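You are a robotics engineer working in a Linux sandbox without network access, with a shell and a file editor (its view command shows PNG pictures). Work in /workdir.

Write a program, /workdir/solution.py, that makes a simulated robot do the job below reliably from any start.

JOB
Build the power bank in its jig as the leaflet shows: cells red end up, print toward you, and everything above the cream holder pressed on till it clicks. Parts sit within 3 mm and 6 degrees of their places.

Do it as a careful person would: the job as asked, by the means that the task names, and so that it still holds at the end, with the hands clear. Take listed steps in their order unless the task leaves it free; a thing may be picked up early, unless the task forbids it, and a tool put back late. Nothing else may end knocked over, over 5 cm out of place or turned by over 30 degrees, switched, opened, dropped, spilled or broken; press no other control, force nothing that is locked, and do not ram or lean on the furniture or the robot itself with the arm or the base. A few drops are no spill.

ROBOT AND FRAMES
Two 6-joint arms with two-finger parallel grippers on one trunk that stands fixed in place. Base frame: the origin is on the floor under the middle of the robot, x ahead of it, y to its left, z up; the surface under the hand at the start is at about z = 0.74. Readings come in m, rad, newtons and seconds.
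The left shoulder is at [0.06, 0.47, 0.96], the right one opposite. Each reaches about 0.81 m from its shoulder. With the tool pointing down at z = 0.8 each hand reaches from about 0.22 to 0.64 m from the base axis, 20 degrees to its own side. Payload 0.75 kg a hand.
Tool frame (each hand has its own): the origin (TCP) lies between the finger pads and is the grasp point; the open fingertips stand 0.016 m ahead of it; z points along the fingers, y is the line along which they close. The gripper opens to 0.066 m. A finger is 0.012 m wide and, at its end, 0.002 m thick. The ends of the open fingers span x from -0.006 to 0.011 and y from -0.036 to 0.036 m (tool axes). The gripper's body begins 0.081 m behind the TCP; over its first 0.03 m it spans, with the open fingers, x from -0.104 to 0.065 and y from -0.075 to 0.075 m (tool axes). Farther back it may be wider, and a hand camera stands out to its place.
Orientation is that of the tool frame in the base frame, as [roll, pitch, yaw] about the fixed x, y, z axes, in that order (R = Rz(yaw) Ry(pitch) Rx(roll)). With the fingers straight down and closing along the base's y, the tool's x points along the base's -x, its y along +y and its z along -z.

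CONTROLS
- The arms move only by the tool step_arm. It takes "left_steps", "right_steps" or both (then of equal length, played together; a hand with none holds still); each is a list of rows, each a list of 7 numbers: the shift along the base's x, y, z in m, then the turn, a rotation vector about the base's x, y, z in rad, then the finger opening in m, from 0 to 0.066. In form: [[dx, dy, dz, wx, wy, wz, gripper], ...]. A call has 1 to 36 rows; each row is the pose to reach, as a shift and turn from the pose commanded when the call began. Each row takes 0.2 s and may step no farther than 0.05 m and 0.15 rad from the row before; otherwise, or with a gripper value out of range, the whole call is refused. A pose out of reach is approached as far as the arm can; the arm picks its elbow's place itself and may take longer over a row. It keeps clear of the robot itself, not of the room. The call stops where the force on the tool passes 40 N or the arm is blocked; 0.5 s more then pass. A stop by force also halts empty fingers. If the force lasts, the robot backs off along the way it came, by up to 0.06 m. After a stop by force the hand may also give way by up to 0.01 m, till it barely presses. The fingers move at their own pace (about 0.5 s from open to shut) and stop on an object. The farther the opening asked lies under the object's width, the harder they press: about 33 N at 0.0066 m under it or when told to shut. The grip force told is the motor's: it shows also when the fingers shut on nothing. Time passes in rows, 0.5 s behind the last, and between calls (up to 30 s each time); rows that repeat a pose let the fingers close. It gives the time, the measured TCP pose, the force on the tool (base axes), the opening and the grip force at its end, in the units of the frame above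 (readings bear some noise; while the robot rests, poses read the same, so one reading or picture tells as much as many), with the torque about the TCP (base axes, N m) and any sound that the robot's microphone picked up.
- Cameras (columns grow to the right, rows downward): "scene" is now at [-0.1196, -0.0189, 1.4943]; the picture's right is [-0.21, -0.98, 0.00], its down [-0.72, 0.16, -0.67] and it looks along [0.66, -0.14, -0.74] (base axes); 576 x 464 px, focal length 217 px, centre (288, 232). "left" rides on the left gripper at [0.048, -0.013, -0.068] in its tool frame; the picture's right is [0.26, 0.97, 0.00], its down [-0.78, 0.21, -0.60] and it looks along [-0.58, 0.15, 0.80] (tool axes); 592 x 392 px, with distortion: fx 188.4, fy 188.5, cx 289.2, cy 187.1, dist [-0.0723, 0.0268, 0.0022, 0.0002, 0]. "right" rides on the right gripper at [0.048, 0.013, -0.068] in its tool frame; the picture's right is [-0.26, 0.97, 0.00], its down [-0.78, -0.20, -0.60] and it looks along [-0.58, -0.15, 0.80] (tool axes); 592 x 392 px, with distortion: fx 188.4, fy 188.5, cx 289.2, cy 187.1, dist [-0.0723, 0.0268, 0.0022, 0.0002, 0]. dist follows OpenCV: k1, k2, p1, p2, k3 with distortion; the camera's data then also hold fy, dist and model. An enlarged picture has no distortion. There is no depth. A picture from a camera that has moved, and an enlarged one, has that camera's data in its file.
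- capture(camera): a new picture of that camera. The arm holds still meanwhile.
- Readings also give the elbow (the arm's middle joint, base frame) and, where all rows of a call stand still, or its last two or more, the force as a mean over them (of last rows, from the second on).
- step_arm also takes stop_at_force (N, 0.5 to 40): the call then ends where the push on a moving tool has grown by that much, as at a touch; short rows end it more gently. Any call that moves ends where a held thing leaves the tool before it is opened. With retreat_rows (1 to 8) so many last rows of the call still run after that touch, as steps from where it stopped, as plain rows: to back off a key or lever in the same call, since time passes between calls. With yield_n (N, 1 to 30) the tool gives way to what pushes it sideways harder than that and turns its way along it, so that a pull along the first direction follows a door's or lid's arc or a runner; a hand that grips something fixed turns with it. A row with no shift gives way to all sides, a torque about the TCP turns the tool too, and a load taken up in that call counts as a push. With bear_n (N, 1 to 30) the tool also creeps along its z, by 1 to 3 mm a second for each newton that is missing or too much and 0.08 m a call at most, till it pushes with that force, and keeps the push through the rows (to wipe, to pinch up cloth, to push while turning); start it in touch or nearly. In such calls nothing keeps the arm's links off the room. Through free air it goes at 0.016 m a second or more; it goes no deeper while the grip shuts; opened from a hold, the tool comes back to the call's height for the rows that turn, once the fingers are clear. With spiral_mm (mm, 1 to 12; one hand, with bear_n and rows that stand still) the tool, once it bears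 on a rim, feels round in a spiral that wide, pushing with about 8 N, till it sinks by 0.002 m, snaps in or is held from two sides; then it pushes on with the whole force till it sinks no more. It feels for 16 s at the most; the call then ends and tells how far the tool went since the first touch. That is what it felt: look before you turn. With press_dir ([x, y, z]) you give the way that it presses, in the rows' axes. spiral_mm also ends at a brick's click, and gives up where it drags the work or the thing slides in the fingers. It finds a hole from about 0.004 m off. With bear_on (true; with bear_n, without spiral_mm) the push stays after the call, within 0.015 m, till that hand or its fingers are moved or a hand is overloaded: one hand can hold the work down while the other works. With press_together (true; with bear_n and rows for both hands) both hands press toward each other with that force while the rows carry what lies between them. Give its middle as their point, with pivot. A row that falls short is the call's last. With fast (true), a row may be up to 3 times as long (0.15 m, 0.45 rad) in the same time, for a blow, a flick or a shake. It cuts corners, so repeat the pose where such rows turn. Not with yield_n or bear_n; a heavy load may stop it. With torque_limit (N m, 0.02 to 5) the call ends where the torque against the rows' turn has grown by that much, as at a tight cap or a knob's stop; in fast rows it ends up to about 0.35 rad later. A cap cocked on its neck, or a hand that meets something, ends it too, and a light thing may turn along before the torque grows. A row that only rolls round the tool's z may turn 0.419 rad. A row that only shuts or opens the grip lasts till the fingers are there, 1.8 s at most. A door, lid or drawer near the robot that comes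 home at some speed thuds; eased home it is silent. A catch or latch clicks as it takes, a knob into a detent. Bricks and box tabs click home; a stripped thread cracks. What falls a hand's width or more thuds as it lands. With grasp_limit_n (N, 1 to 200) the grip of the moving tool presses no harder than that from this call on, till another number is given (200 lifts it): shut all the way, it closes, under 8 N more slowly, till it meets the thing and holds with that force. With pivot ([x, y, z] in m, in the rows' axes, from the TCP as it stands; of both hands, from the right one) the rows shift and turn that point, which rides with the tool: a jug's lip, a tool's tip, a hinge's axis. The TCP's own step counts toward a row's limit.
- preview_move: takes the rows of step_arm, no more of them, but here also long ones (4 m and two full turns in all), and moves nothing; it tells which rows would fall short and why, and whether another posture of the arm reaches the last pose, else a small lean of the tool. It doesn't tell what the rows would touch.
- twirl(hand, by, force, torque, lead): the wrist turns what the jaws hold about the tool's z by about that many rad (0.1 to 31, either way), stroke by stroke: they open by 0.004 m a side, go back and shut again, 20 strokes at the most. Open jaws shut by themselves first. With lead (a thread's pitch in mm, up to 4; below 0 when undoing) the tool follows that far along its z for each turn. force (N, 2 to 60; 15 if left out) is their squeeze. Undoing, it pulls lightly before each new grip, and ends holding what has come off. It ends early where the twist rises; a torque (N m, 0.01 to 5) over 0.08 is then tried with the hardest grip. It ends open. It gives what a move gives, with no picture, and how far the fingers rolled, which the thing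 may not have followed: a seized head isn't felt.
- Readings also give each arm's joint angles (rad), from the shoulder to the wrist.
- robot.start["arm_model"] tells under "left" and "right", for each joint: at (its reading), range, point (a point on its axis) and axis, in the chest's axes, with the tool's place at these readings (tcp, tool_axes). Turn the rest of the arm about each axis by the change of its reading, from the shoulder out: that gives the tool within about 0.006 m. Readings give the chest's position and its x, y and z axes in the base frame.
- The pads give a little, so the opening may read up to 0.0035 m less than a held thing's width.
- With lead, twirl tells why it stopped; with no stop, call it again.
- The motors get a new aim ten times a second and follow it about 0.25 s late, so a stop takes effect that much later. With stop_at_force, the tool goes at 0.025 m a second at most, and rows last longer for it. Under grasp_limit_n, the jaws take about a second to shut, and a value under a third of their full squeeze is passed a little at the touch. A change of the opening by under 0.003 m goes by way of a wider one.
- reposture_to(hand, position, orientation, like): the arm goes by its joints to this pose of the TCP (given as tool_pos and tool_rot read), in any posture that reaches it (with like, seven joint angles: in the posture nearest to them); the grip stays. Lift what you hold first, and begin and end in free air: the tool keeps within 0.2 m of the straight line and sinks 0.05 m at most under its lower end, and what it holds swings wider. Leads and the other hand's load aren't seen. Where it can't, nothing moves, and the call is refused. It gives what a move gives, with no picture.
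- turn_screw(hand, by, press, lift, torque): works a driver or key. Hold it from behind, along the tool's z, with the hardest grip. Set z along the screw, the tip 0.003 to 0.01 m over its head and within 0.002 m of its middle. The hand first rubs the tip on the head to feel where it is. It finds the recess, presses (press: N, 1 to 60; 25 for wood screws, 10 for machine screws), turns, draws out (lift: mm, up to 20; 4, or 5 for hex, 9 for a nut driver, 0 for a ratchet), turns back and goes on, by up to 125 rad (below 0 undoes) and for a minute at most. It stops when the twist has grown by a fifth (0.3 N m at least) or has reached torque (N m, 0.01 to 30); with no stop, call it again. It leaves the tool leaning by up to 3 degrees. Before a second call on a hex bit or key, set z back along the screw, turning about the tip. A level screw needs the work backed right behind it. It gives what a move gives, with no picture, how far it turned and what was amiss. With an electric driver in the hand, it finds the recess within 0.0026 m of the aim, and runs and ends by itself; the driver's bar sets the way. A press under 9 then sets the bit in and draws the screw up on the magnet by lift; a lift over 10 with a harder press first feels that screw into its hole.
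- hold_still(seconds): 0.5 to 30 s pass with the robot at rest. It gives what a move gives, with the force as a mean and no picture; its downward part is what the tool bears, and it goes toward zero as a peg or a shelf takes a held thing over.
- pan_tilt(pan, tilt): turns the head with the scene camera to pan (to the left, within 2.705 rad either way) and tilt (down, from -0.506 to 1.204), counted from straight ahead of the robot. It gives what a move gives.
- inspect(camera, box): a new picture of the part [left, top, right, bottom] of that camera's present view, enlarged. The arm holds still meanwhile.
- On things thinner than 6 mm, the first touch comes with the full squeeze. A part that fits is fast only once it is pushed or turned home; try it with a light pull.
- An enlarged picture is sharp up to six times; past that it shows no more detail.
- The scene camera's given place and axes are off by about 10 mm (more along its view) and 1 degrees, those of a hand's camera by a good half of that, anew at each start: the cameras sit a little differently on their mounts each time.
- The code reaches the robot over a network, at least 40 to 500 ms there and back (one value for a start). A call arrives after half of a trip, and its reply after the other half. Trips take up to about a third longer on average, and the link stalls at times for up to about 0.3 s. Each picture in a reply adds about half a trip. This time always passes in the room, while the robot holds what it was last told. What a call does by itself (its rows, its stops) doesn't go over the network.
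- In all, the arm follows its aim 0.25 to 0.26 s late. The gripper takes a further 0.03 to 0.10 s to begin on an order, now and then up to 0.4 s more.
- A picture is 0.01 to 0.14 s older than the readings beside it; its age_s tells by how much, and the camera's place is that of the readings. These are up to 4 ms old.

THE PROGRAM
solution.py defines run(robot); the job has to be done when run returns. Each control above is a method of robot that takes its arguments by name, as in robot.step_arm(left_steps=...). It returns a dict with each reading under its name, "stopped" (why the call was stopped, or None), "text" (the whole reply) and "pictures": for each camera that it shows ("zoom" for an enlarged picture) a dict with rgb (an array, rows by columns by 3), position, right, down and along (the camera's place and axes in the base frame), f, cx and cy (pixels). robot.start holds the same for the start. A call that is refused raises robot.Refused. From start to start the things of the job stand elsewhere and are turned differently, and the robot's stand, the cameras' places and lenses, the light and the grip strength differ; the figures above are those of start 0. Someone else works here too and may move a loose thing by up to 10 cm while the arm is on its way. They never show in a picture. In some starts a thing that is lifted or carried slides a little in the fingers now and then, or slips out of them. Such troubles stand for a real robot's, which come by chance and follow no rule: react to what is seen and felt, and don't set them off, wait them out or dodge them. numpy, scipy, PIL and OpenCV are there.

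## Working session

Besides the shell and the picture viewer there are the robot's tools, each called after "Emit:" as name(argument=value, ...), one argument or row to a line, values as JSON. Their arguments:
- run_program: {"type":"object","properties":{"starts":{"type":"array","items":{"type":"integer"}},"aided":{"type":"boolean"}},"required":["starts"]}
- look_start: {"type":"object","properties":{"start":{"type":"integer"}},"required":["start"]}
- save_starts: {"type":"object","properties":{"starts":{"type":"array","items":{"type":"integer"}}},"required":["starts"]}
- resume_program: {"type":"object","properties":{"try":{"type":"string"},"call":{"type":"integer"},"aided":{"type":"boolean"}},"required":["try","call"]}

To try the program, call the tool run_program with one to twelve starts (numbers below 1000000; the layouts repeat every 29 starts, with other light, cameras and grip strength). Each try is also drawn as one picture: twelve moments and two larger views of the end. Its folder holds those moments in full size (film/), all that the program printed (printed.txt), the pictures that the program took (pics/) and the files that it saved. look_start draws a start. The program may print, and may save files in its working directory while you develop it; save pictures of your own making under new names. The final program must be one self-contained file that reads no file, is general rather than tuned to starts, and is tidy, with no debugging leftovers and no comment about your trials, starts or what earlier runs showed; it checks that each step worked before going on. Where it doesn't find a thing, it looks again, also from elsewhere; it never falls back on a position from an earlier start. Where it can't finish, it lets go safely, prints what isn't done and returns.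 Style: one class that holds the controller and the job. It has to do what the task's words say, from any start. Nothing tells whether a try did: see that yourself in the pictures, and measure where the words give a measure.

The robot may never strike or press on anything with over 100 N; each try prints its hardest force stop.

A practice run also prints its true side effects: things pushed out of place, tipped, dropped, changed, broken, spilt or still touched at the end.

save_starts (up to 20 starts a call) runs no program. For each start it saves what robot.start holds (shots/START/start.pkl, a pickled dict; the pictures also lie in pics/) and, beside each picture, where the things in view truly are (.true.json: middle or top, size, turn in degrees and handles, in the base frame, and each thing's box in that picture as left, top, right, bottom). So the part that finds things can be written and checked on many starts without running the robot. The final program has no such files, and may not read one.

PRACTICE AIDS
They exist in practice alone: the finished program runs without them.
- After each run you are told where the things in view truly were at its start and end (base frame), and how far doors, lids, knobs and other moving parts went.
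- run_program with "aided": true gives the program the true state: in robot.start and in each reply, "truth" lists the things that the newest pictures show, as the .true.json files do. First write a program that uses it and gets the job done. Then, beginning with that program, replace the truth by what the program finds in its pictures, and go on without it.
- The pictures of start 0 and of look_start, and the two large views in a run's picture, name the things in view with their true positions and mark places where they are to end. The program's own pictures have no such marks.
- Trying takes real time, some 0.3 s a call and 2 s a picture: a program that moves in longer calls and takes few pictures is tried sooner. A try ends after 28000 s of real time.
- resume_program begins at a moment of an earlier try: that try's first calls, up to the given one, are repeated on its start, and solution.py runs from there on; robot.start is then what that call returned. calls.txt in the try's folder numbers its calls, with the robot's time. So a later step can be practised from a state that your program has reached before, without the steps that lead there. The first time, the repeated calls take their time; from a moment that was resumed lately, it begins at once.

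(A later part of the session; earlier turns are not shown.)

```bash
cd /workdir/src; cat d_arm.py e_parts.py
```

```text
# ---------------------------------------------------------------- arms and hands
# Joint angles are kept as the right arm counts them; the left arm's readings are mirrored.

AXES = (Z, Y, Y, Z, Y, Z)
LINKS = np.array([(0, 0, 0), (0.05955, 0, 0.3), (0, 0, 0.3), (0, 0, 0), (0, 0, 0), (0, 0, 0.1997)])
LOWEST = np.array([-3.054, -1.815, 0.197, -3.054, -1.833, -3.054])
HIGHEST = np.array([3.054, 1.222, 3.107, 3.054, 2.199, 3.054])
READ = [0, 1, 3, 4, 5, 6]
STIFFNESS = np.array([43, 265, 227, 10, 37, 10.4])
# How far a joint's aim must lead it, in rad: for the weight that it bears (per N m), and for friction.
SAG = np.array([0, 3.15, 2.3, 17, 12, 30]) * 1e-3
DRAG = np.array([3.5, 4, 8, 3.5, 2, 4]) * 1e-3
LOADED_DRAG = np.array([0, 1.25, 0, 0, 0, 0]) * 1e-3
WIDEST = 0.066
MOUNT = pose(Rotation.from_matrix([[-0.2557, -0.776, -0.5766], [0.9668, -0.2052, -0.1526], [0, -0.5964, 0.8027]]).as_matrix(), (0.0475, 0.0127, -0.068))
PAD = np.array([2.2, 0, 16]) * MM
TIP_EDGES = np.array([(-2.8, 0, 16), (7.1, 0, 16), (2.2, -2, 16), (2.2, 2, 16)]) * MM
# Sections of a finger (y counts outward from the gap) and of the hand behind it: z, x and y spans.
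FINGER = (((16, (-2.8, 7.1), (0, 2)), (-40, (-22.6, 17.8), (5.7, 26.6))),
          ((-40, (-24, 24), (5.7, 29)), (-81, (-32, 33), (5.7, 40))))
PALM = (((-81, (-22, 33), (-75, 75)), (-110, (-22, 33), (-75, 75))),
        ((-85, (-104, -22), (-25, 25)), (-135, (-104, -22), (-25, 25))),
        ((-62, (40, 65), (-26, 26)), (-90, (33, 65), (-26, 26))),
        ((-110, (-38, 38), (-40, 40)), (-230, (-35, 35), (-35, 35))))


def chain(joints):
    """The tool's pose, and each joint's axis and a point on it, in the shoulder's frame."""
    rot, at = np.broadcast_to(np.eye(3), joints.shape[:-1] + (3, 3)), np.zeros(joints.shape[:-1] + (3,))
    axes, points = [], []
    for angle, axis, link in zip(np.moveaxis(joints, -1, 0), AXES, LINKS):
        axes.append(rot @ axis)
        points.append(at)
        rot = rot @ turn(np.multiply.outer(angle, axis))
        at = at + rot @ link
    return pose(rot, at), np.stack(axes, -2), np.stack(points, -2)


def jacobian(joints, point=(0, 0, 0)):
    """How a point of the tool shifts and turns with each joint."""
    tool, axes, points = chain(joints)
    return np.vstack([np.cross(axes, carry(tool, point) - points).T, axes.T])


def weight_torques(joints):
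    tool, axes, points = chain(joints)
    loads = ((2, 0.8, 0.7 * points[2]), (3, 0.75, 0.45 * points[2] + 0.55 * points[3]), (6, 0.7, carry(tool, [-0.012, 0, -0.11])))
    return sum(9.81 * mass * (np.cross(centre - points, -Z) * axes).sum(1) * (np.arange(6) < bearers) for bearers, mass, centre in loads)


def joint_solutions(tool):
    """Both wrist postures that give a tool pose in the shoulder's frame; NaN where it is too far."""
    wrist = tool[..., :3, 3] - LINKS[5, 2] * tool[..., :3, 2]
    upper, fore, kink = np.linalg.norm(LINKS[1]), LINKS[2, 2], np.arctan2(LINKS[1, 0], LINKS[1, 2])
    cosine = (np.square(wrist).sum(-1) - upper ** 2 - fore ** 2) / (2 * upper * fore)
    bend = np.arccos(np.clip(cosine, -1, 1))
    swing = np.arctan2(wrist[..., 1], wrist[..., 0])
    lean = np.arctan2(np.hypot(wrist[..., 0], wrist[..., 1]), wrist[..., 2]) - np.arctan2(fore * np.sin(bend), upper + fore * np.cos(bend))
    rest = turn(np.multiply.outer(-lean - bend, Y)) @ turn(np.multiply.outer(-swing, Z)) @ tool[..., :3, :3]
    both = [np.stack([swing, lean - kink, bend + kink, np.arctan2(s * rest[..., 1, 2], s * rest[..., 0, 2]),
                      s * np.arccos(np.clip(rest[..., 2, 2], -1, 1)), np.arctan2(s * rest[..., 2, 1], -s * rest[..., 2, 0])], -1) for s in (1, -1)]
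    return np.where((cosine < 1)[..., None, None], np.stack(both, -2), np.nan)


def leeway(joints):
    """How far a posture is from the joints' limits and from a straight elbow or wrist; 0.3 is well enough."""
    limits = np.minimum(joints - LOWEST, HIGHEST - joints).min(-1)
    return np.nan_to_num(np.minimum(np.minimum(4 * limits, joints[..., 2] - LOWEST[2]), 2 * np.abs(joints[..., 4]) - 0.1), nan=-1)


def joints_for(tool, counted, shift, angle):
    """The joint angles that agree best with a read tool pose and with the coarser joint readings."""
    weight = np.linalg.inv(spread(shift, angle))
    rows = jacobian(counted)
    return counted + np.linalg.solve(rows.T @ weight @ rows + np.eye(6) / 0.0007 ** 2, rows.T @ weight @ offset(chain(counted)[0], tool))


def section_solid(sections, side=1, gap=0.0):
    return solid([(x, side * (y + gap), z) for z, xs, ys in sections for x in xs for y in ys], None, 0.5)


def fingers_shape(width):
    """The fingers at an opening, with the edges that the hand's own camera sees."""
    gap, pieces = width / MM / 2, []
    for side in (-1, 1):
        pieces += [section_solid(sections, side, gap) for sections in FINGER]
        back, front, outer = (np.array(ends) * [1, side, 1] + side * gap * Y for ends in (
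            [(-2.8, -0.1, 16), (-19.1, 4.45, -30)], [(7.15, 0, 16), (15.75, 4.95, -30)], [(7, 1.95, 16), (16.15, 22.2, -30)]))
        inside, top = unit([0, -side, -0.1]), unit([1, 0, 0.3])
        pieces += [line(*back, inside, unit([-1, 0, 0.25])), line(*front, inside, top),
                   line(*outer, top, unit([0, side, 0.35])), line(back[0], front[0], inside, Z)]
    return shape(pieces)


def skin(sections, first, last):
    """Points on a solid's front and sides, from first to last mm apart, each with the margin it needs."""
    near, far = (np.array([z, *xs, *ys], float) for z, xs, ys in sections)
    rows, along = [], 0.0
    while along < 1.001:
        z, x0, x1, y0, y1 = near + along * (far - near)
        step = first + along * (last - first)
        xs, ys = np.linspace(x0, x1, count(x1 - x0 + step, step)), np.linspace(y0, y1, count(y1 - y0 + step, step))
        rows += [(x, y, z, min(0.3 * (step - 2.5) + 0.035 * max(-z - 10, 0), 8.3)) for x in xs for y in ys if along == 0 or x in (x0, x1) or y in (y0, y1)]
        along += step / (near[0] - far[0])
    return np.array(rows) * MM


def fingertip_poses(points, way, tilt, roll):
    """Tool poses that lean by tilt toward a bearing, with the shut fingers' lowest edge at the points; and that edge."""
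    rot = turn(np.outer(way, Z)) @ turn(np.outer(np.pi - tilt, Y)) @ turn(np.outer(roll, Z))
    tips = TIP_EDGES[(rot[:, 2] @ TIP_EDGES.T).argmin(1)]
    return pose(rot, points - (rot @ tips[..., None])[..., 0]), tips


PALM_SHAPE = shape([section_solid(sections) for sections in PALM])
WRIST_SHAPE = shape(box(130, 130, (-280, -140), None)[-1:])
FOREARM_SHAPE = shape(box(80, 80, (-40, 330), None)[-1:])
FINGER_SKIN = np.vstack([skin(FINGER[0], 2.5, 10), skin(FINGER[1], 16, 20)])
PALM_SKIN = np.vstack([skin(sections, step, step) for sections, step in zip(PALM, (20, 20, 14, 30))])
SKIN = np.vstack([FINGER_SKIN, FINGER_SKIN * [1, -1, 1, 1], PALM_SKIN])
SWAY = np.repeat([0.5, -0.5, 0], [len(FINGER_SKIN), len(FINGER_SKIN), len(PALM_SKIN)])


def hand_gaps(tools, widths, solids):
    """How far hands at these poses and openings stay from the solids."""
    local = SKIN[:, :3] + np.multiply.outer(np.multiply.outer(widths, SWAY), Y)
    return (distances(carry(tools, local), solids) - SKIN[:, 3]).min(-1)
# ---------------------------------------------------------------- the station and the parts
# The station's frame has its origin on the mat under the middle of the jig, x to the robot's right,
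# y away from it and z up. A part's frame lies the same way when it is seated, with z = 0 at its foot.

TABLE = -8 * MM
AREA = np.array([(-0.6, -0.45), (0.6, 0.18)])
CELL_SPOTS = [(x, y) for y in (22, -22) for x in (-39, -13, 13, 39)]
PORTS = (-37, -17, 3)

BASE = shape(
    box(116, 68, (3.6, 22), "black", 0.1), *[bore(x, y, 22, 19.05) for x, y in CELL_SPOTS],
    *[rod(x, 0, (22, 56), 7.6, "black", 0, (1,)) + rod(x, 0, (56, 68), 4.5, "black", 0, ()) for x in (-52.5, 52.5)])
STATION = shape(
    box(800, (-215, 105), (-8, -0.1), "mat", 1),
    *[box(x, 84, (0, 3.3), "silver", 0.1) for x in both_sides(63.6, 72)],
    *[box(x, y, (0, 3.3), "silver", 0.1) for x in both_sides(30, 63.6) for y in both_sides(38.9, 46)],
    *[box(around(-282, 196), around(y, 32), (0, 16), "grey", 0.3) for y in (-110, -175)],
    *[box(around(-190, 84), around(y, 20), (0, 14), "grey", 0.3) + bore(-216, y, 14, 5.7) + bore(-164, y, 14, 5.7) for y in (20, -40)],
    box(around(-70, 80), around(-160, 26), (0, 10), "grey", 0.3), window(-70, -160, 10, 25.2, 5.7),
    box(around(45, 32), around(-160, 26), (0, 10), "grey", 0.3), window(45, -160, 10, 14, 5.2),
    *[box(around(x, 26), around(-170, 20), (0, 12), "grey", 0.3) + window(x, -170, 12, 13.3, 5.6) for x in (115, 160, 205)],
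    *[box(around(x, 7), around(-15, 70), (0, 7), "black", 0.3) for x in (-361, -309)],
    box(116, 68, (3.6, 22), "black", 0.1), *[bore(x, y, 22, 19.05) for x, y in CELL_SPOTS])
MAT, FIXTURES = shape(STATION.solids[:1]), shape(STATION.solids[1:])
# The table, the leaflet and the walls; in the robot's frame, the platform that bears the arms and the room that the robot keeps round it.
ROOM = shape(*[box(*spans, None)[-1:] for spans in ((1800, (-700, 400), (-200, -8)), ((-262, 245), (121, 220), (-8, 330)),
                                                    ((-900, -700), (-700, 400), (-8, 900)), (1800, (290, 400), (-8, 900)))])
WALLS = shape(ROOM.solids[1:])
PLATFORM = shape(box((-300, 170), 1300, (775, 840), None)[-1:])
BODY = shape(box((-300, 188), 1300, (700, 850), None)[-1:], *[box((-30, 150), around(y, 180), (700, 1000), None)[-1:] for y in (-470, 470)])

SHAPES = dict(
    cell=shape(rod(0, 0, (0, 65), 18.5, "teal", 2.5), patch(20, 20, (55.5, 61.5), "red"), disc(65.15, 13.9, "red"), disc(65.15, 6.6, "silver"), patch(14, 14, 1, None, True)),
    holder=shape(box(114, 66, (0, 7), "cream"), box(39.8, 13.9, (7, 16.8), "cream"), window(0, 0, 16.8, 25, 5.2),
                 *[bore(x, y, 7, 19.9) for x, y in CELL_SPOTS], *[bore(x, 0, 7, 5.7) for x in (-52.5, 52.5)],
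                 *[bore(x, y, 7, 4.5) for x in (-26, 26) for y in (-22, 22)]),
    rail=shape(box(100, 12, (12.5, 21), "red", 0.8), *[rod(x, 0, (0.4, 12.5), 3.8, "silver", 1, (-1,)) for x in (-26, 26)],
               *[window(x, 0, 12.2, 9, 9, -1, "silver") + bore(x, 0, 21, 4) for x in (-39, -13, 13, 39)]),
    board=shape(box(96, 27, (7.1, 8.6), "green"), box(24, 4.5, (0, 7.1), "black"),
                *[box(around(x, 14.4), 7, (8.6, 23), "silver") + window(x, 0, 23, 12.7, 4.9) for x in PORTS],
                box(around(24, 18), 7.7, (8.6, 15.7), "black"), box(around(41.8, 6.5), 6.5, (8.6, 13.1), "silver"),
                rod(41.8, 0, (13.1, 24.7), 3.2, "black", 1, (1,))),
    display=shape(box(20, 18, (6.5, 15.5), "white", 0.7), box(12, 3.5, (0, 6.5), "gold", 0.4), window(0, 0, 15.5, 17.8, 15.85, 1, "black"),
                  window(0, -6.4, 15.5, 15.8, 1.4, 1, "azure")),
    shell=shape(*[box(124, y, (0, 88), "slate") for y in both_sides(35, 38)], *[box(x, 76, (0, 88), "slate") for x in both_sides(59, 62)]),
    lid=shape(box(124, 76, (5, 8), "black", 0.2), box(117, 69, (0, 5), "black"), box(55, around(19.2, 11), (5, 21.5), "black", 3),
              *[window(x, 0, 8, 15.7, 8.5) for x in PORTS], window(23.9, 0, 8, 18.8, 16.5), bore(41.6, 0, 8, 11.8)),
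    button=shape(rod(0, 0, (0, 14), 10, "orange", 0.9)),
    plug=shape(box(16, 9, (12, 20), "white", 0.8), box(12, 4.6, (0.5, 12), "white", 0.2)))


ROUND = pose(turn(np.outer(np.arange(0, 360, 15) * DEG, Z)))
HALF_TURN = ROUND[12]
END_OVER_END = pose(turn(np.pi * X), 14 * MM * Z)
BUTTON_END = np.array([(x, y, 14) for x in np.arange(-3, 3.1, 0.5) for y in np.arange(-3, 3.1, 0.5) if np.hypot(x, y) < 3.2]) * MM
STRIPE = np.array([(x, -6.4, 15.5) for x in np.linspace(-7, 7, 15)]) * MM
PRINT = np.array([(x, -38, z) for z in range(44, 62, 2) for x in np.linspace(-30, 30, 100)]) * MM
UPRIGHT, ON_FRONT, ON_BACK, ON_TOP = pose(turn(np.outer(np.array([0, 90, -90, 180]) * DEG, X)))
ON_LEFT, ON_RIGHT = pose(turn(np.outer(np.array([-90, 90]) * DEG, Y)))
# The ways in which a loose part may lie, as turns in degrees from upright.
TILTS = {name: [a * X for a in about_x] + [a * Y for a in about_y] for name, about_x, about_y in (
    ("cell", (0, 90, 180), ()), ("holder", (0,), ()), ("rail", (0, 90, 180), ()), ("board", (0, 30, -30, 130, -130, 180), ()),
    ("display", (0, 50, -50, 90, -90, 180), (50, -50, 90, -90)), ("shell", (0,), ()), ("lid", (0,), ()), ("button", (0, 90), ()), ("plug", (0, 85, 180), (85,)))}
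SPARES = np.array([2.2, 4, 7]) * MM
LEANS = pose(turn(np.outer(np.array([0, 4, 8, 12]) * DEG, X)))
# Where a grasp does not fit as it is, it may be taken higher, or turned about the vertical, or leaning: rise, twist, lean and cost.
EASINGS = [(rise * MM, twist * DEG, lean * DEG, 2 * rise + abs(twist + lean) / 6 + 6 * bool(twist or lean))
           for twist, lean in ((0, 0), (0, 10), (0, -10), (15, 0), (-15, 0), (30, 0), (-30, 0), (45, 0), (-45, 0)) for rise in (0, 1.5, 3)]
# The stroke that finds a way in: how far under the rim, how far short and how much of the slope.
STROKE = ((-2.5, 1, 1), (0, 1, 1), (2, 1, 1), (3.5, 0.8, 1), (5, 0.6, 1), (6, 0.3, 0.9), (7, 0, 0.6), (8, 0, 0.3))
# How far a thing may have slid, or have gone astray: shift and turn.
SLID, ASTRAY = (2.5 * MM, 0.07), (7 * MM, 0.25)
AWKWARD = 24
TRIES = 6
LEVERAGE, BOLDNESS = 0.25, (1, 1.15, 1.5)
RUN_IN, LIFT, HOVER, PROUD = 40 * MM, 40 * MM, 12 * MM, 2 * MM


def gap_cost(gaps):
    return np.where(gaps > -1.2 * MM, 10 * np.exp(-np.maximum(gaps / (1.2 * MM), -1)), np.inf)


def cheapest(costs, most=25):
    order = np.argsort(costs)[:most]
    return order[np.isfinite(costs[order])]


def pinch(at, axis, width, bite=2, cost=0.0, skews=(0,), angles=range(0, 360, 15), shallow=False):
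    """Grasps, from all sides, that close along an axis on a point; the tips pass it by bite.

    In a shallow grasp it is the tips' lowest corner that comes to the point."""
    rows = []
    for angle in angles:
        z = turn(axis * angle * DEG) @ (X if axis is Z else -Z)
        for y in (axis, -axis):
            for skew in skews:
                rot = np.column_stack([np.cross(y, z), y, z]) @ turn(X * skew * DEG)
                tip = TIP_EDGES[int(rot[2, 0] < 0)] if shallow else PAD
                rows.append((pose(rot, np.array(at) * MM + rot @ (bite * MM * Z - tip)), width * MM, cost + 0.1 * abs(skew)))
    return rows


def unlike(turns, tilts, step):
    """The tilts, each turned about the vertical in steps of degrees, but for those that look like an earlier one."""
    kept = []
    for m in (pose(turn(np.outer(np.arange(0, 360, step) * DEG, Z)))[:, None] @ tilts).reshape(-1, 4, 4):
        if not kept or apart(Record(turns=turns), m, np.array(kept)).min() > 4 * DEG:
            kept.append(m)
    return np.array(kept)


def part(name, seats, entries, release, turns, rests, presses, *pinches, slopes=(0, 0), short=1.8, clicks=True, force=12, firm=0.0, twin=None):
    """What there is to know of a kind of part.

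    It has to find its way in at the entries, in mm over the seat; it lands short of them by some mm, its foot sloping by
    so many degrees along x and y. It may be let go between the two heights of release, and is then pressed home at the
    presses, with the force at most and the share firm of it at least. It looks alike after its turns, has the outline of its twin and lies safely on its rests."""
    body = SHAPES[name]
    grasps, widths, costs = map(np.array, zip(*[row for rows in pinches for row in rows]))
    own = placed((body, EYE))
    free, dense = hand_gaps(grasps, widths, own) > -1.2 * MM, surface(body, 3000).points
    for width in set(widths):
        free[widths == width] &= distances(carry(inverse(grasps[widths == width]), dense), placed((fingers_shape(width), EYE)), MM).min(1) > -0.7 * MM
    end_on = (np.linalg.norm(carry(grasps, MOUNT[:3, 3] * [1, 0, 1])[:, :2], axis=1) < 0.018) & (body.size[2] > 3 * body.size[0])
    grasps, widths, costs = grasps[free], widths[free], (costs + 2 * end_on)[free]
    room = [np.min([hand_gaps(grasps @ pose(at=-back * Z), np.minimum(widths + 2 * spare, WIDEST), own) for back in (0, 0.008, 0.02)], 0) for spare in SPARES]
    attitudes = unlike(turns, pose(turn(np.array(TILTS[name]) * DEG)), 7.5 if body.size.max() > 0.03 else 15)
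    return Record(name=name, shape=body, colour=body.solids[0].colour, middle=body.middle, size=body.size, skin=surface(body, 500),
                  points=np.vstack([s.corners for s in body.solids] + [body.edges[::4, :3], surface(body, 150).points]),
                  turns=turns, twin=twin, attitudes=attitudes, rests=unlike(turns, np.array(rests), 15),
                  grasps=grasps, widths=widths, costs=costs, room=np.array(room), passes={},
                  seats=pose(at=np.array(seats) * MM), entries=np.array(entries) * MM, release=np.array(release) * MM,
                  slopes=np.array(slopes) * DEG, short=short * MM, presses=np.array(presses) * MM, clicks=clicks, force=force, firm=firm,
                  deepest=min(release[1] + 1.5, entries[-1] - 0.6) * MM)


HALF, SLANTS = range(0, 181, 15), (-75, -60, -45, 45, 60, 75)
CELL = part("cell", [(x, y, 4) for x, y in CELL_SPOTS], [18], (0, 8), ROUND, [UPRIGHT], [(0, 0, 65)],
            *[pinch((0, 0, z), X, 18.5, bite, angles=HALF) for z, bite in ((57, 3), (36, 4), (14, 4))],
            slopes=(3, 4), clicks=False, firm=0.35)
HOLDER = part("holder", [(0, 0, 56)], [13], (9.5, 10), ROUND[::12], [UPRIGHT], [(16, 0, 16.8), (-16, 0, 16.8)],
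              pinch((0, 0, 13.5), X, 39.8, 1), *[pinch((x, 0, 13.5), Y, 13.9, 1, cost=0.02 * x) for x in (0, 13)],
              short=0.4, clicks=False, firm=0.35)
RAIL = part("rail", [(0, y, 56.8) for y in (-22, 22)], [5.8], (0, 3), ROUND[::12], [ON_FRONT, ON_TOP], [(-26, 0, 21), (26, 0, 21)],
            pinch((44, 0, 18), Y, 12, cost=1, skews=(0, -5, 5)), *[pinch((x, 0, 17.5), Y, 12, cost=0.015 * x) for x in (0, 26)],
            *[pinch((x, 0, 16.7), Z, 8.8, cost=0.015 * x) for x in (0, 13, 41)],
            short=1.2)
BOARD = part("board", [(0, 0, 65.7)], [7], (0, 3), ROUND[:1], [UPRIGHT], [(3, 0, 23)],
             pinch((-17, 0, 19), X, 54.4, 1), *[pinch((x, 0, 17.5), Y, 7, cost=0.015 * abs(x)) for x in PORTS],
             *[pinch((x, 0, 7.85), Y, 27, 4, cost=1) for x in (-30, 30)], *[pinch((x, y, 7.85), Z, 1.5, 1, cost=1.5) for x in (-30, 30) for y in (-9, 9)],
             slopes=(1.5, 5))
DISPLAY = part("display", [(24, 0, 75.4)], [6], (0, 3), ROUND[:1], [ON_FRONT, ON_BACK, ON_TOP, ON_LEFT, ON_RIGHT], [(0, 0, 15.5)],
               pinch((0, 0, 12), X, 20, 0), pinch((0, 0, 10.5), X, 20, 0, 0.5, angles=SLANTS, shallow=True), pinch((0, 0, 12), Y, 18, 0),
               pinch((0, 0, 2.5), Y, 3.5, cost=1), *[pinch((0, y, 10.7), Z, 9.5, 0, cost=1) for y in (-6, 6)],
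               slopes=(3, 5), twin=HALF_TURN)
SHELL = part("shell", [(0, 0, 3.6)], [60, 18.4], (0, 8), ROUND[:1], [UPRIGHT], [(0, -36.5, 88), (0, 36.5, 88)],
             *[pinch((x, y, 79), X, 3, cost=0.03 * abs(y)) for x in (-60.5, 60.5) for y in (-18, 0, 18)],
             *[pinch((x, y, 79), Y, 3, cost=0.03 * abs(x)) for x in (-30, 0, 30) for y in (-36.5, 36.5)],
             twin=HALF_TURN)
LID = part("lid", [(0, 0, 86.6)], [5], (0, 3), ROUND[:1], [UPRIGHT], [(-4, -9, 8), (0, 19.2, 21.5)],
           pinch((0, 19.2, 16), X, 55, 1), *[pinch((x, 19.2, 16), Y, 11, cost=0.02 * abs(x)) for x in (-18, 0, 18)],
           slopes=(1.5, 2), force=18, firm=1)
BUTTON = part("button", [(41.8, 0, 85.3)], [9.2], (0, 5), ROUND, [UPRIGHT, ON_TOP, ON_FRONT], [(0, 0, 14)],
              pinch((0, 0, 10), X, 10, angles=HALF), pinch((0, 0, 5), X, 10, angles=HALF), pinch((0, 0, 7), Z, 14, 1, cost=1, angles=(0,)),
              slopes=(3, 4), twin=END_OVER_END)
PLUG = part("plug", [(PORTS[i], 0, 83.6) for i in (2, 0, 1)], [5], (0, 4), ROUND[::12], [ON_FRONT, ON_TOP], [(0, 0, 20)],
            pinch((0, 0, 16.5), X, 16, 1), pinch((0, 0, 16.5), X, 16, 0.5, 2, angles=SLANTS, shallow=True), pinch((0, 0, 16), Y, 9, 1),
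            pinch((0, 0, 4), Y, 4.7, 1, cost=1), pinch((0, 0, 10), Z, 19.7, 1, cost=1))
PARTS = (CELL, HOLDER, RAIL, BOARD, DISPLAY, SHELL, LID, BUTTON, PLUG)


def bearable(part, point):
    """How hard a seated part may be pressed at a point; what rides on the board must not lever it off its header."""
    return min(part.force, LEVERAGE / max(abs(point[0]), MM)) if part in (DISPLAY, BUTTON, PLUG) else part.force
```

```bash
cd /workdir/src; cat f_job.py
```

```text
# ---------------------------------------------------------------- the controller

LEARNING = np.array([0.5, 0.6, 0.35, 0.15, 0.15, 0.15])
PARKED = np.array([-0.15, -0.45, 1.75, 0, 1.6, 0])


class Snag(Exception):
    """A step did not work out."""


class PowerBankBuilder:
    def __init__(self, robot):
        self.robot = robot
        self.random = np.random.default_rng(0)
        self.arms = [self.new_arm("right", 1), self.new_arm("left", -1)]
        self.lenses = robot.start["pictures"]
        self.room = pose(turn(Z * np.pi / 2), (-0.065, -0.6225, -0.748))
        self.head = EYE
        self.things = []
        self.last_seen = {}
        self.mat_colours = {}
        self.most_found = np.inf
        self.owed = 0
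        self.popped = 0
        self.built = []
        self.press_tilt = 0
        self.faults = []
        self.note(robot.start)

    # ------------------------------------------------------------ talking to the robot

    @staticmethod
    def new_arm(name, side):
        mirror = np.diag([1, side, 1, 1]) @ MOUNT @ np.diag([side, 1, 1, 1])
        return Record(name=name, signs=np.array([side, 1, 1, side, 1, side]), shoulder=np.array([0.06, -0.47 * side, 0.96]),
                      mount=mirror, eye=mirror, base=EYE, bias=np.zeros(6), sightings=[], trim=np.zeros((2, 6)), ways=np.zeros(6),
                      width=WIDEST, held=None, declined=np.zeros((0, 6)))

    def note(self, reply):
        """Takes in a reply's readings, and counts the clicks that are still owed and how often something came loose meanwhile."""
        heard = reply.get("heard") or ""
        self.owed = max(self.owed + heard.count("pop") - heard.count("snap"), 0)
        self.popped = self.popped + heard.count("pop") if self.owed else 0
        for arm in self.arms:
            if arm.name + "_tool_pos" in reply:
                rot = Rotation.from_euler("xyz", reply[arm.name + "_tool_rot"]).as_matrix()
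                arm.counted = np.array(reply[arm.name + "_joint angles"])[READ] * arm.signs
                arm.joints = joints_for(pose(rot, reply[arm.name + "_tool_pos"] - arm.shoulder), arm.counted, 0.08 * MM, 0.002)
                arm.opening = reply[arm.name + "_gripper_width"]
                if arm.held:
                    arm.held.pose = self.tool(arm) @ inverse(arm.grasp)
        return reply

    def call(self, control, mover=None, aim=None, **arguments):
        """Runs one of the robot's controls, keeping track of the moving arm's aim and of what the hands hold."""
        reply = self.note(getattr(self.robot, control)(**arguments))
        halted = "commanded pose is now" in (reply.get("stopped") or "")
        short = any("out of reach" in key for key in reply)
        if mover:
            mover.aim = mover.joints if halted else mover.joints + self.lead(mover, mover.joints, mover.ways) if short else aim
        if short:
            mover.declined = np.vstack([mover.declined, aim])
        for arm in self.arms:
            if arm.held and arm.opening < 0.6 * arm.grip_width - MM:
                thing, arm.held = arm.held, None
                self.forget(thing)
                raise Snag("the %s slipped out of the fingers" % thing.part.name)
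        if halted or short:
            raise Snag("the %s arm %s" % (mover.name, "was stopped" if halted else "fell short"))
        return reply

    def other(self, arm):
        return self.arms[arm is self.arms[0]]

    def tool(self, arm, joints=None):
        """The tool's true pose in the station's frame."""
        return arm.base @ chain((arm.joints if joints is None else joints) + arm.bias)[0]

    def postures(self, arm, tools):
        return joint_solutions(inverse(arm.base) @ tools) - arm.bias

    @staticmethod
    def freedom(arm, joints):
        """The leeway of postures; there is none near one that the arm fell short of."""
        return np.where((np.abs(joints[..., None, :] - arm.declined).max(-1) < 0.25).any(-1), 0, leeway(joints))

    def posture_near(self, arm, tools, joints):
        """Of the two postures for each tool pose, the one nearer to these joints."""
        both = self.postures(arm, tools)
        first = np.abs(both[..., 0, :] - joints).sum(-1) < np.abs(both[..., 1, :] - joints).sum(-1)
        return np.where(first[..., None], both[..., 0, :], both[..., 1, :])

    # ------------------------------------------------------------ moving

    def lead(self, arm, joints, ways):
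        """How far the joints' aims must lead them so that they move these ways (-1 to 1)."""
        torques = weight_torques(joints)
        trim = np.where(ways > 0, arm.trim[1], arm.trim[0])
        return ways * (DRAG + LOADED_DRAG * np.abs(torques)) - SAG * torques + np.abs(ways) * trim

    def play(self, arm, aims, width=None):
        """Plays joint aims as rows of step_arm; the fingers take up a new opening in the last row."""
        stops = np.vstack([arm.aim, aims])
        tools = chain(stops)[0]
        strides = np.linalg.norm(offset(tools[:-1], tools[1:]).reshape(-1, 2, 3), axis=2) / [0.04, 0.12]
        aims = np.vstack([np.linspace(a, b, int(stride.max()) + 2)[1:] for a, b, stride in zip(stops, stops[1:], strides)])
        while len(aims) > 36:
            self.play(arm, aims[:30])
            aims = aims[30:]
        rows = np.c_[offset(chain(arm.aim)[0], chain(aims)[0]), np.full(len(aims), arm.width)]
        arm.width = rows[-1, 6] = arm.width if width is None else float(np.clip(width, 0, WIDEST))
        return self.call("step_arm", arm, aims[-1], **{arm.name + "_steps": rows.tolist()})

    def grip(self, arm, width):
        self.play(arm, [arm.aim], width)

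    def relax(self, arm):
        """Takes the strain off the joints, so that the arm neither creeps nor bears on anything."""
        arm.ways = np.zeros(6)
        self.play(arm, [arm.joints + self.lead(arm, arm.joints, arm.ways)])

    def swing(self, arm, joints, splits=2):
        """Goes to a posture through free air, in shorter swings if the robot refuses a long one."""
        ways = np.sign(joints - arm.joints)
        aim = np.clip(joints + self.lead(arm, joints, 0.7 * ways), LOWEST + 0.005, HIGHEST - 0.005)
        tool = chain(aim)[0]
        try:
            self.call("reposture_to", arm, aim, hand=arm.name, position=(tool[:3, 3] + arm.shoulder).tolist(),
                      orientation=Rotation.from_matrix(tool[:3, :3]).as_euler("xyz").tolist(), like=np.insert(aim * arm.signs, 2, 0).tolist())
            arm.ways = ways
            arm.trim *= 0.5
        except self.robot.Refused:
            if splits:
                for stop in ((arm.joints + joints) / 2, joints):
                    self.swing(arm, stop, splits - 1)
            else:
                rows = int(np.abs(joints - arm.joints).sum() / 0.06) + 2
                self.follow(arm, np.linspace(arm.joints, joints, min(rows, 35))[1:], learn=False)

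    def follow(self, arm, path, width=None, learn=True):
        """Leads the joints along a path, taking up each joint's slack where it turns back."""
        start = last = arm.joints
        lag, aims, driven = arm.aim - arm.joints, [], np.zeros(6, bool)
        for joints in path:
            moving = np.abs(joints - last) > 0.0005
            arm.ways = np.where(moving, np.sign(joints - last), arm.ways)
            driven |= moving
            lag = np.where(driven, self.lead(arm, joints, arm.ways), lag)
            if not aims:
                aims.append(start + lag)
            aims.append(joints + lag)
            last = np.where(moving, joints, last)
        reply = self.play(arm, aims, width)
        if learn:
            missing = LEARNING * np.clip(arm.aim - arm.joints - self.lead(arm, arm.joints, arm.ways), -0.008, 0.008)
            telling = np.maximum(np.abs(arm.joints - start), np.abs(last - start)) > 0.003
            arm.trim[(arm.ways > 0).astype(int), np.arange(6)] += np.where(driven & telling, missing, 0)
        return reply

    def straight(self, arm, start, goal, pace):
        """The joint path from a posture straight to a tool pose, in steps of pace metres at most."""
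        begin = self.tool(arm, start)
        step = offset(begin, goal)
        rows = int(np.clip(np.ceil(max(np.linalg.norm(step[:3]), 0.2 * np.linalg.norm(step[3:])) / pace), 1, 34))
        return self.posture_near(arm, nudged(begin, np.outer(np.arange(1, rows + 1) / rows, step)), start)

    def glide(self, arm, goal, pace=8 * MM, width=None, learn=True):
        path = self.straight(arm, arm.joints, goal, pace)
        if leeway(path).min() < 0:
            raise Snag("the way leads out of reach")
        return self.follow(arm, path, width, learn)

    def dip(self, arm, depth):
        """Lowers or raises the tool by the shoulder alone, so that it does not stray."""
        turns = np.linspace(0, -depth / jacobian(arm.joints)[2, 1], count(abs(depth), 2.5 * MM) + 1)[1:]
        self.follow(arm, arm.joints + np.outer(turns, np.eye(6)[1]), learn=False)

    def alight(self, arm, tool, point, tolerance, lever=0.0):
        """Lands a point of the tool where a pose has it, over the last stretch by the shoulder alone."""
        way_down = arm.base[:3, :3] @ jacobian(arm.joints, point)[:3, 1]
        ready = shifted(tool, way_down / way_down[2] * 3.7 * MM)
        self.glide(arm, ready, 4 * MM)
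        miss = self.settle(arm, ready, [tolerance, tolerance, 2.5 * MM], point, 8, lever)
        before = carry(self.tool(arm), point) - carry(tool, point)  #D
        for _ in range(3):
            height = (carry(self.tool(arm), point) - carry(tool, point))[2]
            if height > 1.2 * MM:
                self.dip(arm, height + 1.5 * MM)
        print("   alight", self.robot.n, round(miss, 1), (before * 1e3).round(1), ((carry(self.tool(arm), point) - carry(tool, point)) * 1e3).round(1))  #D

    def bear_down(self, arm, point, most, enough):
        """Bears down with a point of the tool, ever harder up to a force, till that is enough or something comes loose."""
        touching, give, popped = arm.aim, -jacobian(arm.joints, point)[2] / STIFFNESS, self.popped
        start = carry(self.tool(arm), point)  #D
        for shares in np.arange(1, 13).reshape(6, 2) / 12:
            if self.popped <= popped and not enough(shares[-1]):
                reply = self.play(arm, touching + np.outer(most * shares, give))
                print("    F %.1f" % (most * shares[-1]), ((carry(self.tool(arm), point) - start) * 1e3).round(1), reply[arm.name + "_force"])  #D
        self.play(arm, np.linspace(arm.aim, touching, 4)[1:])

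    def settle(self, arm, goal, tolerance, point=PAD, tries=4, lever=0.0):
        """Corrects the arm until a point of the tool is where the goal has it, within a tolerance along x, y and z.

        With a lever, all that lies so far from the point has to be about as near."""
        scale = np.r_[np.broadcast_to(tolerance, 3), [1.2 * MM / max(lever, 0.048)] * 3]
        for attempt in range(tries + 1):
            tool = self.tool(arm)
            miss = np.r_[carry(goal, point) - carry(tool, point), offset(tool, goal)[3:]] / scale
            if np.linalg.norm(miss) < 1 or attempt == tries:
                return np.linalg.norm(miss)
            rows = np.kron(np.eye(2), arm.base[:3, :3]) @ jacobian(arm.joints + arm.bias, point) / scale[:, None]
            self.follow(arm, [arm.joints + np.linalg.solve(rows.T @ rows + np.eye(6) / 0.025 ** 2, rows.T @ miss)])

    def arm_solids(self, arm):
        """The hand, the forearm and what the hand holds, as (shape, pose) pairs."""
        _, axes, points = chain(arm.joints + arm.bias)
        forearm = arm.base @ pose(np.column_stack([np.cross(axes[2], axes[3]), axes[2], axes[3]]), points[2])
        return self.hand_solids(arm) + [(FOREARM_SHAPE, forearm)] + ([(arm.held.part.shape, arm.held.pose)] if arm.held else [])

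    def put(self, thing, m):
        """Takes a thing to be at this pose, also within the hand that holds it."""
        thing.pose = m
        for arm in self.arms:
            if arm.held is thing:
                arm.grasp = inverse(m) @ self.tool(arm)

    def lying(self, but=None):
        """The things that no hand holds, as (shape, pose) pairs."""
        return [(thing.part.shape, thing.pose) for thing in self.things if thing is not but and all(thing is not arm.held for arm in self.arms)]

    def obstacles(self, but=None, arm=None):
        """All that is in a hand's way; with an arm, the other arm too."""
        return placed((ROOM, EYE), (BODY, self.room), (STATION, EYE), (BASE, EYE), *self.lying(but), *(self.arm_solids(self.other(arm)) if arm else []))

    def arm_gaps(self, arm, joints, solids):
        """How far the arm and its load stay from the solids in these postures."""
        tools, _, points = chain(joints + arm.bias)
        tools, points = arm.base @ tools, carry(arm.base, points)
        forearm = points[:, 2:3] + np.linspace(0, 1, 8)[:, None] * (points[:, 3:4] - points[:, 2:3])
        gaps = np.minimum(hand_gaps(tools, arm.opening, solids), distances(forearm, solids, 0.07).min(1) - 0.045)
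        if arm.held:
            gaps = np.minimum(gaps, distances(carry(tools @ inverse(arm.grasp), arm.held.part.points), solids).min(1))
        return gaps

    def way_to(self, arm, goal, solids):
        """Postures by way of which the arm gets to the goal without touching anything."""
        start = arm.joints
        ends = self.arm_gaps(arm, np.array([start, goal]), solids)
        tips = self.tool(arm, np.array([start, goal]))[:, :3, 3]

        def free(a, b, margin):
            path = np.linspace(a, b, int(np.abs(b - a).max() / 0.04) + 3)
            away = np.linalg.norm(self.tool(arm, path)[:, None, :3, 3] - tips, axis=2)
            return (self.arm_gaps(arm, path, solids) > np.minimum((ends - MM + 0.12 * away).min(1), margin)).all()

        def raised(joints, by):
            return np.clip(joints + by * np.array([0, -1, 0.25, 0, 0, 0]), LOWEST + 0.05, HIGHEST - 0.05)

        for margin in (16 * MM, 8 * MM) * int(ends[1] > -4 * MM):
            routes = [[], [raised((start + goal) / 2, 0.2)], [raised((start + goal) / 2, 0.45)]]
            routes += [[raised(start, by), raised(goal, by)] for by in (0.12, 0.25, 0.5, 0.8)]
            routes += [[raised(end, self.random.uniform(0.05, 0.7)) + self.random.normal(0, 0.12, 6) * [1, 0, 1, 1, 1, 0] for end in (start, goal)] for _ in range(25)]
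            for route in routes:
                stops = np.clip([start] + route + [goal], LOWEST, HIGHEST)
                if all(free(a, b, margin) for a, b in zip(stops, stops[1:])):
                    return stops
        raise Snag("there is no free way for the %s arm" % arm.name)

    def travel(self, arm, goal):
        """Takes the arm to a posture, in swings that stay near straight lines."""
        stops = self.way_to(arm, goal, self.obstacles(arm=arm))
        for a, b in zip(stops, stops[1:]):
            for pieces in range(1, 6):
                tips = self.tool(arm, np.linspace(a, b, 8 * pieces + 1))[:, :3, 3]
                bows = np.array([tips[8 * i:8 * i + 9] - np.linspace(tips[8 * i], tips[8 * i + 8], 9) for i in range(pieces)])
                if np.linalg.norm(bows, axis=2).max() < 0.13 and bows[..., 2].min() > -0.03:
                    break
            for joints in np.linspace(a, b, pieces + 1)[1:]:
                self.swing(arm, joints)

    def park(self, arm):
        if np.abs(arm.joints - PARKED).max() > 0.1:
            self.travel(arm, PARKED)

    # ------------------------------------------------------------ looking

    def hand_solids(self, arm):
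        return [(body, self.tool(arm)) for body in (fingers_shape(arm.opening), PALM_SHAPE)]

    def look(self, arm, points=None):
        """A picture from a hand's camera (the scene camera, without an arm), enlarged to frame the points."""
        name = arm.name if arm else "scene"
        lens = self.lenses[name]
        size = np.array(lens["rgb"].shape[1::-1])
        low, high = np.zeros(2), size
        if points is not None:
            local = carry(inverse(self.tool(arm) @ arm.eye if arm else self.head), points.reshape(-1, 3))
            flat = np.clip(local[:, :2] / np.maximum(local[:, 2:], 0.01), -1.6, 1.6)
            k1, k2 = lens.get("dist", (0, 0))[:2]
            square = np.square(flat).sum(1, keepdims=True)
            pixels = np.clip(lens["f"] * flat * (1 + k1 * square + k2 * square ** 2) + [lens["cx"], lens["cy"]], 0, size)
            span = size * np.clip((np.ptp(pixels, axis=0) / size).max(), 1 / 6, 1)
            low = np.clip((pixels.min(0) + pixels.max(0) - span) / 2, 0, size - span)
            high = low + span
        pic = picture(self.call("inspect", camera=name, box=np.r_[low, high].round().astype(int).tolist())["pictures"]["zoom"])
        if arm:
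            arm.joints = joints_for(shifted(pic.pose @ inverse(arm.mount), -arm.shoulder), arm.counted, 0.08 * MM, 0.001)
        pic.pose = self.tool(arm) @ arm.eye if arm else self.head
        pic.hands = [body for each in self.arms for body in self.arm_solids(each)[:1 if each is arm else 3]]
        pic.name, pic.blockers = name, placed(*pic.hands).planes
        return pic

    def look_at(self, arm, thing, also=np.zeros((0, 3))):
        """A picture of a thing and of some more points, with all that may hide the thing."""
        middle = carry(thing.pose, thing.part.middle)
        pic = self.look(arm, np.vstack([middle + (carry(thing.pose, thing.part.points) - middle) * 1.15, middle + 0.02 * np.r_[np.eye(3), -np.eye(3)], also]))
        pic.blockers = placed(*pic.hands, *self.lying(thing), (BASE, EYE), (FIXTURES, EYE), (PLATFORM, self.room)).planes
        return pic

    def vantages(self, arm, target, distance, zeniths=(0, 50 * DEG), n=1500):
        """Postures from which the hand's camera sees a point above the fingertips."""
        zenith, azimuth, roll = self.random.uniform([zeniths[0], -np.pi, -np.pi], [zeniths[1], np.pi, np.pi], (n, 3)).T
        rot = turn(np.outer(azimuth, Z)) @ turn(np.outer(np.pi + zenith, Y)) @ turn(np.outer(roll, Z))
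        cameras = pose(rot @ turn(-0.38 * X), target - distance * rot[:, :, 2])
        joints = self.postures(arm, cameras @ inverse(arm.eye)).reshape(-1, 6)
        return joints[self.freedom(arm, joints) > 0.4]

    # ------------------------------------------------------------ calibration

    def find_station(self):
        """Finds the station with the scene camera, and so where the robot stands."""
        told = picture(self.lenses["scene"]).pose
        for cover in (spread([0.05, 0.03, 0.01], [0.02, 0.02, 0.03]), spread(0.005, 0.01)):
            self.head = self.room @ told
            self.stand()
            pic = self.look(None, STATION.corners[0] * 1.1)
            found = locate(STATION, EYE, pic, cover, 20000)
            self.head = inverse(found.pose) @ self.head
            step = offset(found.pose, EYE)
            self.room = pose(turn(step[5] * Z), step[:3] * [1, 1, 0]) @ self.room
        self.stand()
        pic.pose = self.head
        self.balance(pic)
        return found

    def stand(self):
        for arm in self.arms:
            arm.base = self.room @ pose(at=arm.shoulder)

    def find_fingers(self, arm):
        """Finds how the hand's camera sits, from the fingers in its pictures."""
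        found = Record(pose=EYE, cover=about(spread(6 * MM, 0.008), EYE, arm.mount[:3, 3]))
        for width in (0.03, WIDEST):
            self.grip(arm, width)
            pic = self.look(arm, carry(self.tool(arm), np.array([(0, y, z) for y in (-0.04, 0.04) for z in (-0.025, 0.03)])))
            pic.pose, pic.blockers = arm.mount, pic.blockers[:0]
            found = locate(fingers_shape(arm.opening), found.pose, pic, found.cover + spread(0.2 * MM, 0.001), 4000)
        arm.eye = inverse(found.pose) @ arm.mount
        arm.fingers = inverse(arm.eye), np.linalg.inv(np.linalg.cholesky(found.cover + spread(0.2 * MM, 0.002)))
        return found

    def sight_station(self, arm):
        """Takes the station in the hand camera's view as one more measurement of the arm."""
        pic = self.look(arm)
        doubt = 0.15 if len(arm.sightings) > 3 else 1
        found = locate(STATION, EYE, pic, about(spread(0.015 * doubt, 0.04 * doubt), EYE, pic.pose[:3, 3]), 5000)
        if found.match > 0.45 and found.seen > 80:
            self.balance(pic)
            cover = found.cover + about(spread(0.3 * MM, 0.0015), EYE, pic.pose[:3, 3])
            arm.sightings.append((arm.joints, inverse(pic.pose) @ found.pose, np.linalg.inv(np.linalg.cholesky(cover))))
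            self.adjust(arm)
        return found

    def adjust(self, arm):
        """Fits the joints' zeros, the camera's mount and the shoulder's place to all sightings."""
        joints, stations, weights = map(np.array, zip(*arm.sightings))
        eye, base = inverse(arm.fingers[0]), self.room @ pose(at=arm.shoulder)
        usual = np.array([0.01] * 3 + [0.04] * 3 + [0.015, 0.015, 0.004, 0.004, 0.004, 0.02])

        def misfit(p):
            arm.bias, arm.base, arm.eye = p[:6], nudged(base, p[6:12]), nudged(EYE, p[12:]) @ eye
            misses = weights @ offset(EYE, self.tool(arm, joints) @ arm.eye @ stations)[..., None]
            return np.r_[misses.ravel(), p[:12] / usual, arm.fingers[1] @ p[12:]]

        return misfit(least_squares(misfit, np.zeros(18), loss="soft_l1", f_scale=2, x_scale=0.01, diff_step=None, max_nfev=30).x)

    def calibrate(self, arm):
        side = arm.signs[0]
        for x, y in ((150, -150), (0, 0), (50, -100), (-50, -150), (0, 0), (150, -100), (-70, -100), (0, -50)):
            target = np.array([x if side > 0 else -x - 180, y, 0]) * MM
            joints = self.vantages(arm, target, 0.3)
            tools = self.tool(arm, joints)
            joints = joints[(carry(tools, SKIN[::4, :3])[..., 2].min(1) > 0.14) & (hand_gaps(tools, WIDEST, placed((ROOM, EYE))) > 0.015)]
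            novelty = np.min([np.linalg.norm(np.sin((joints - before[0]) / 2), axis=1) for before in arm.sightings or [(PARKED,)]], axis=0)
            self.swing(arm, joints[np.argmax(novelty - 0.08 * np.abs(joints - arm.joints).sum(1))])
            self.sight_station(arm)
        self.swing(arm, PARKED)

    def prepare(self):
        self.stand()
        for arm in self.arms:
            self.swing(arm, PARKED)
        print(round(self.find_station().match, 2), self.room[:3, 3])  #D
        for arm in self.arms:
            found = self.find_fingers(arm)
            self.calibrate(arm)
            arm.home = arm.base
            print(arm.name, round(found.match, 2), len(arm.sightings), round(self.adjust(arm).std(), 2))  #D
        self.midline = np.mean([arm.home[0, 3] for arm in self.arms])
        self.nearer = self.arms[int(self.midline > 0)]
```

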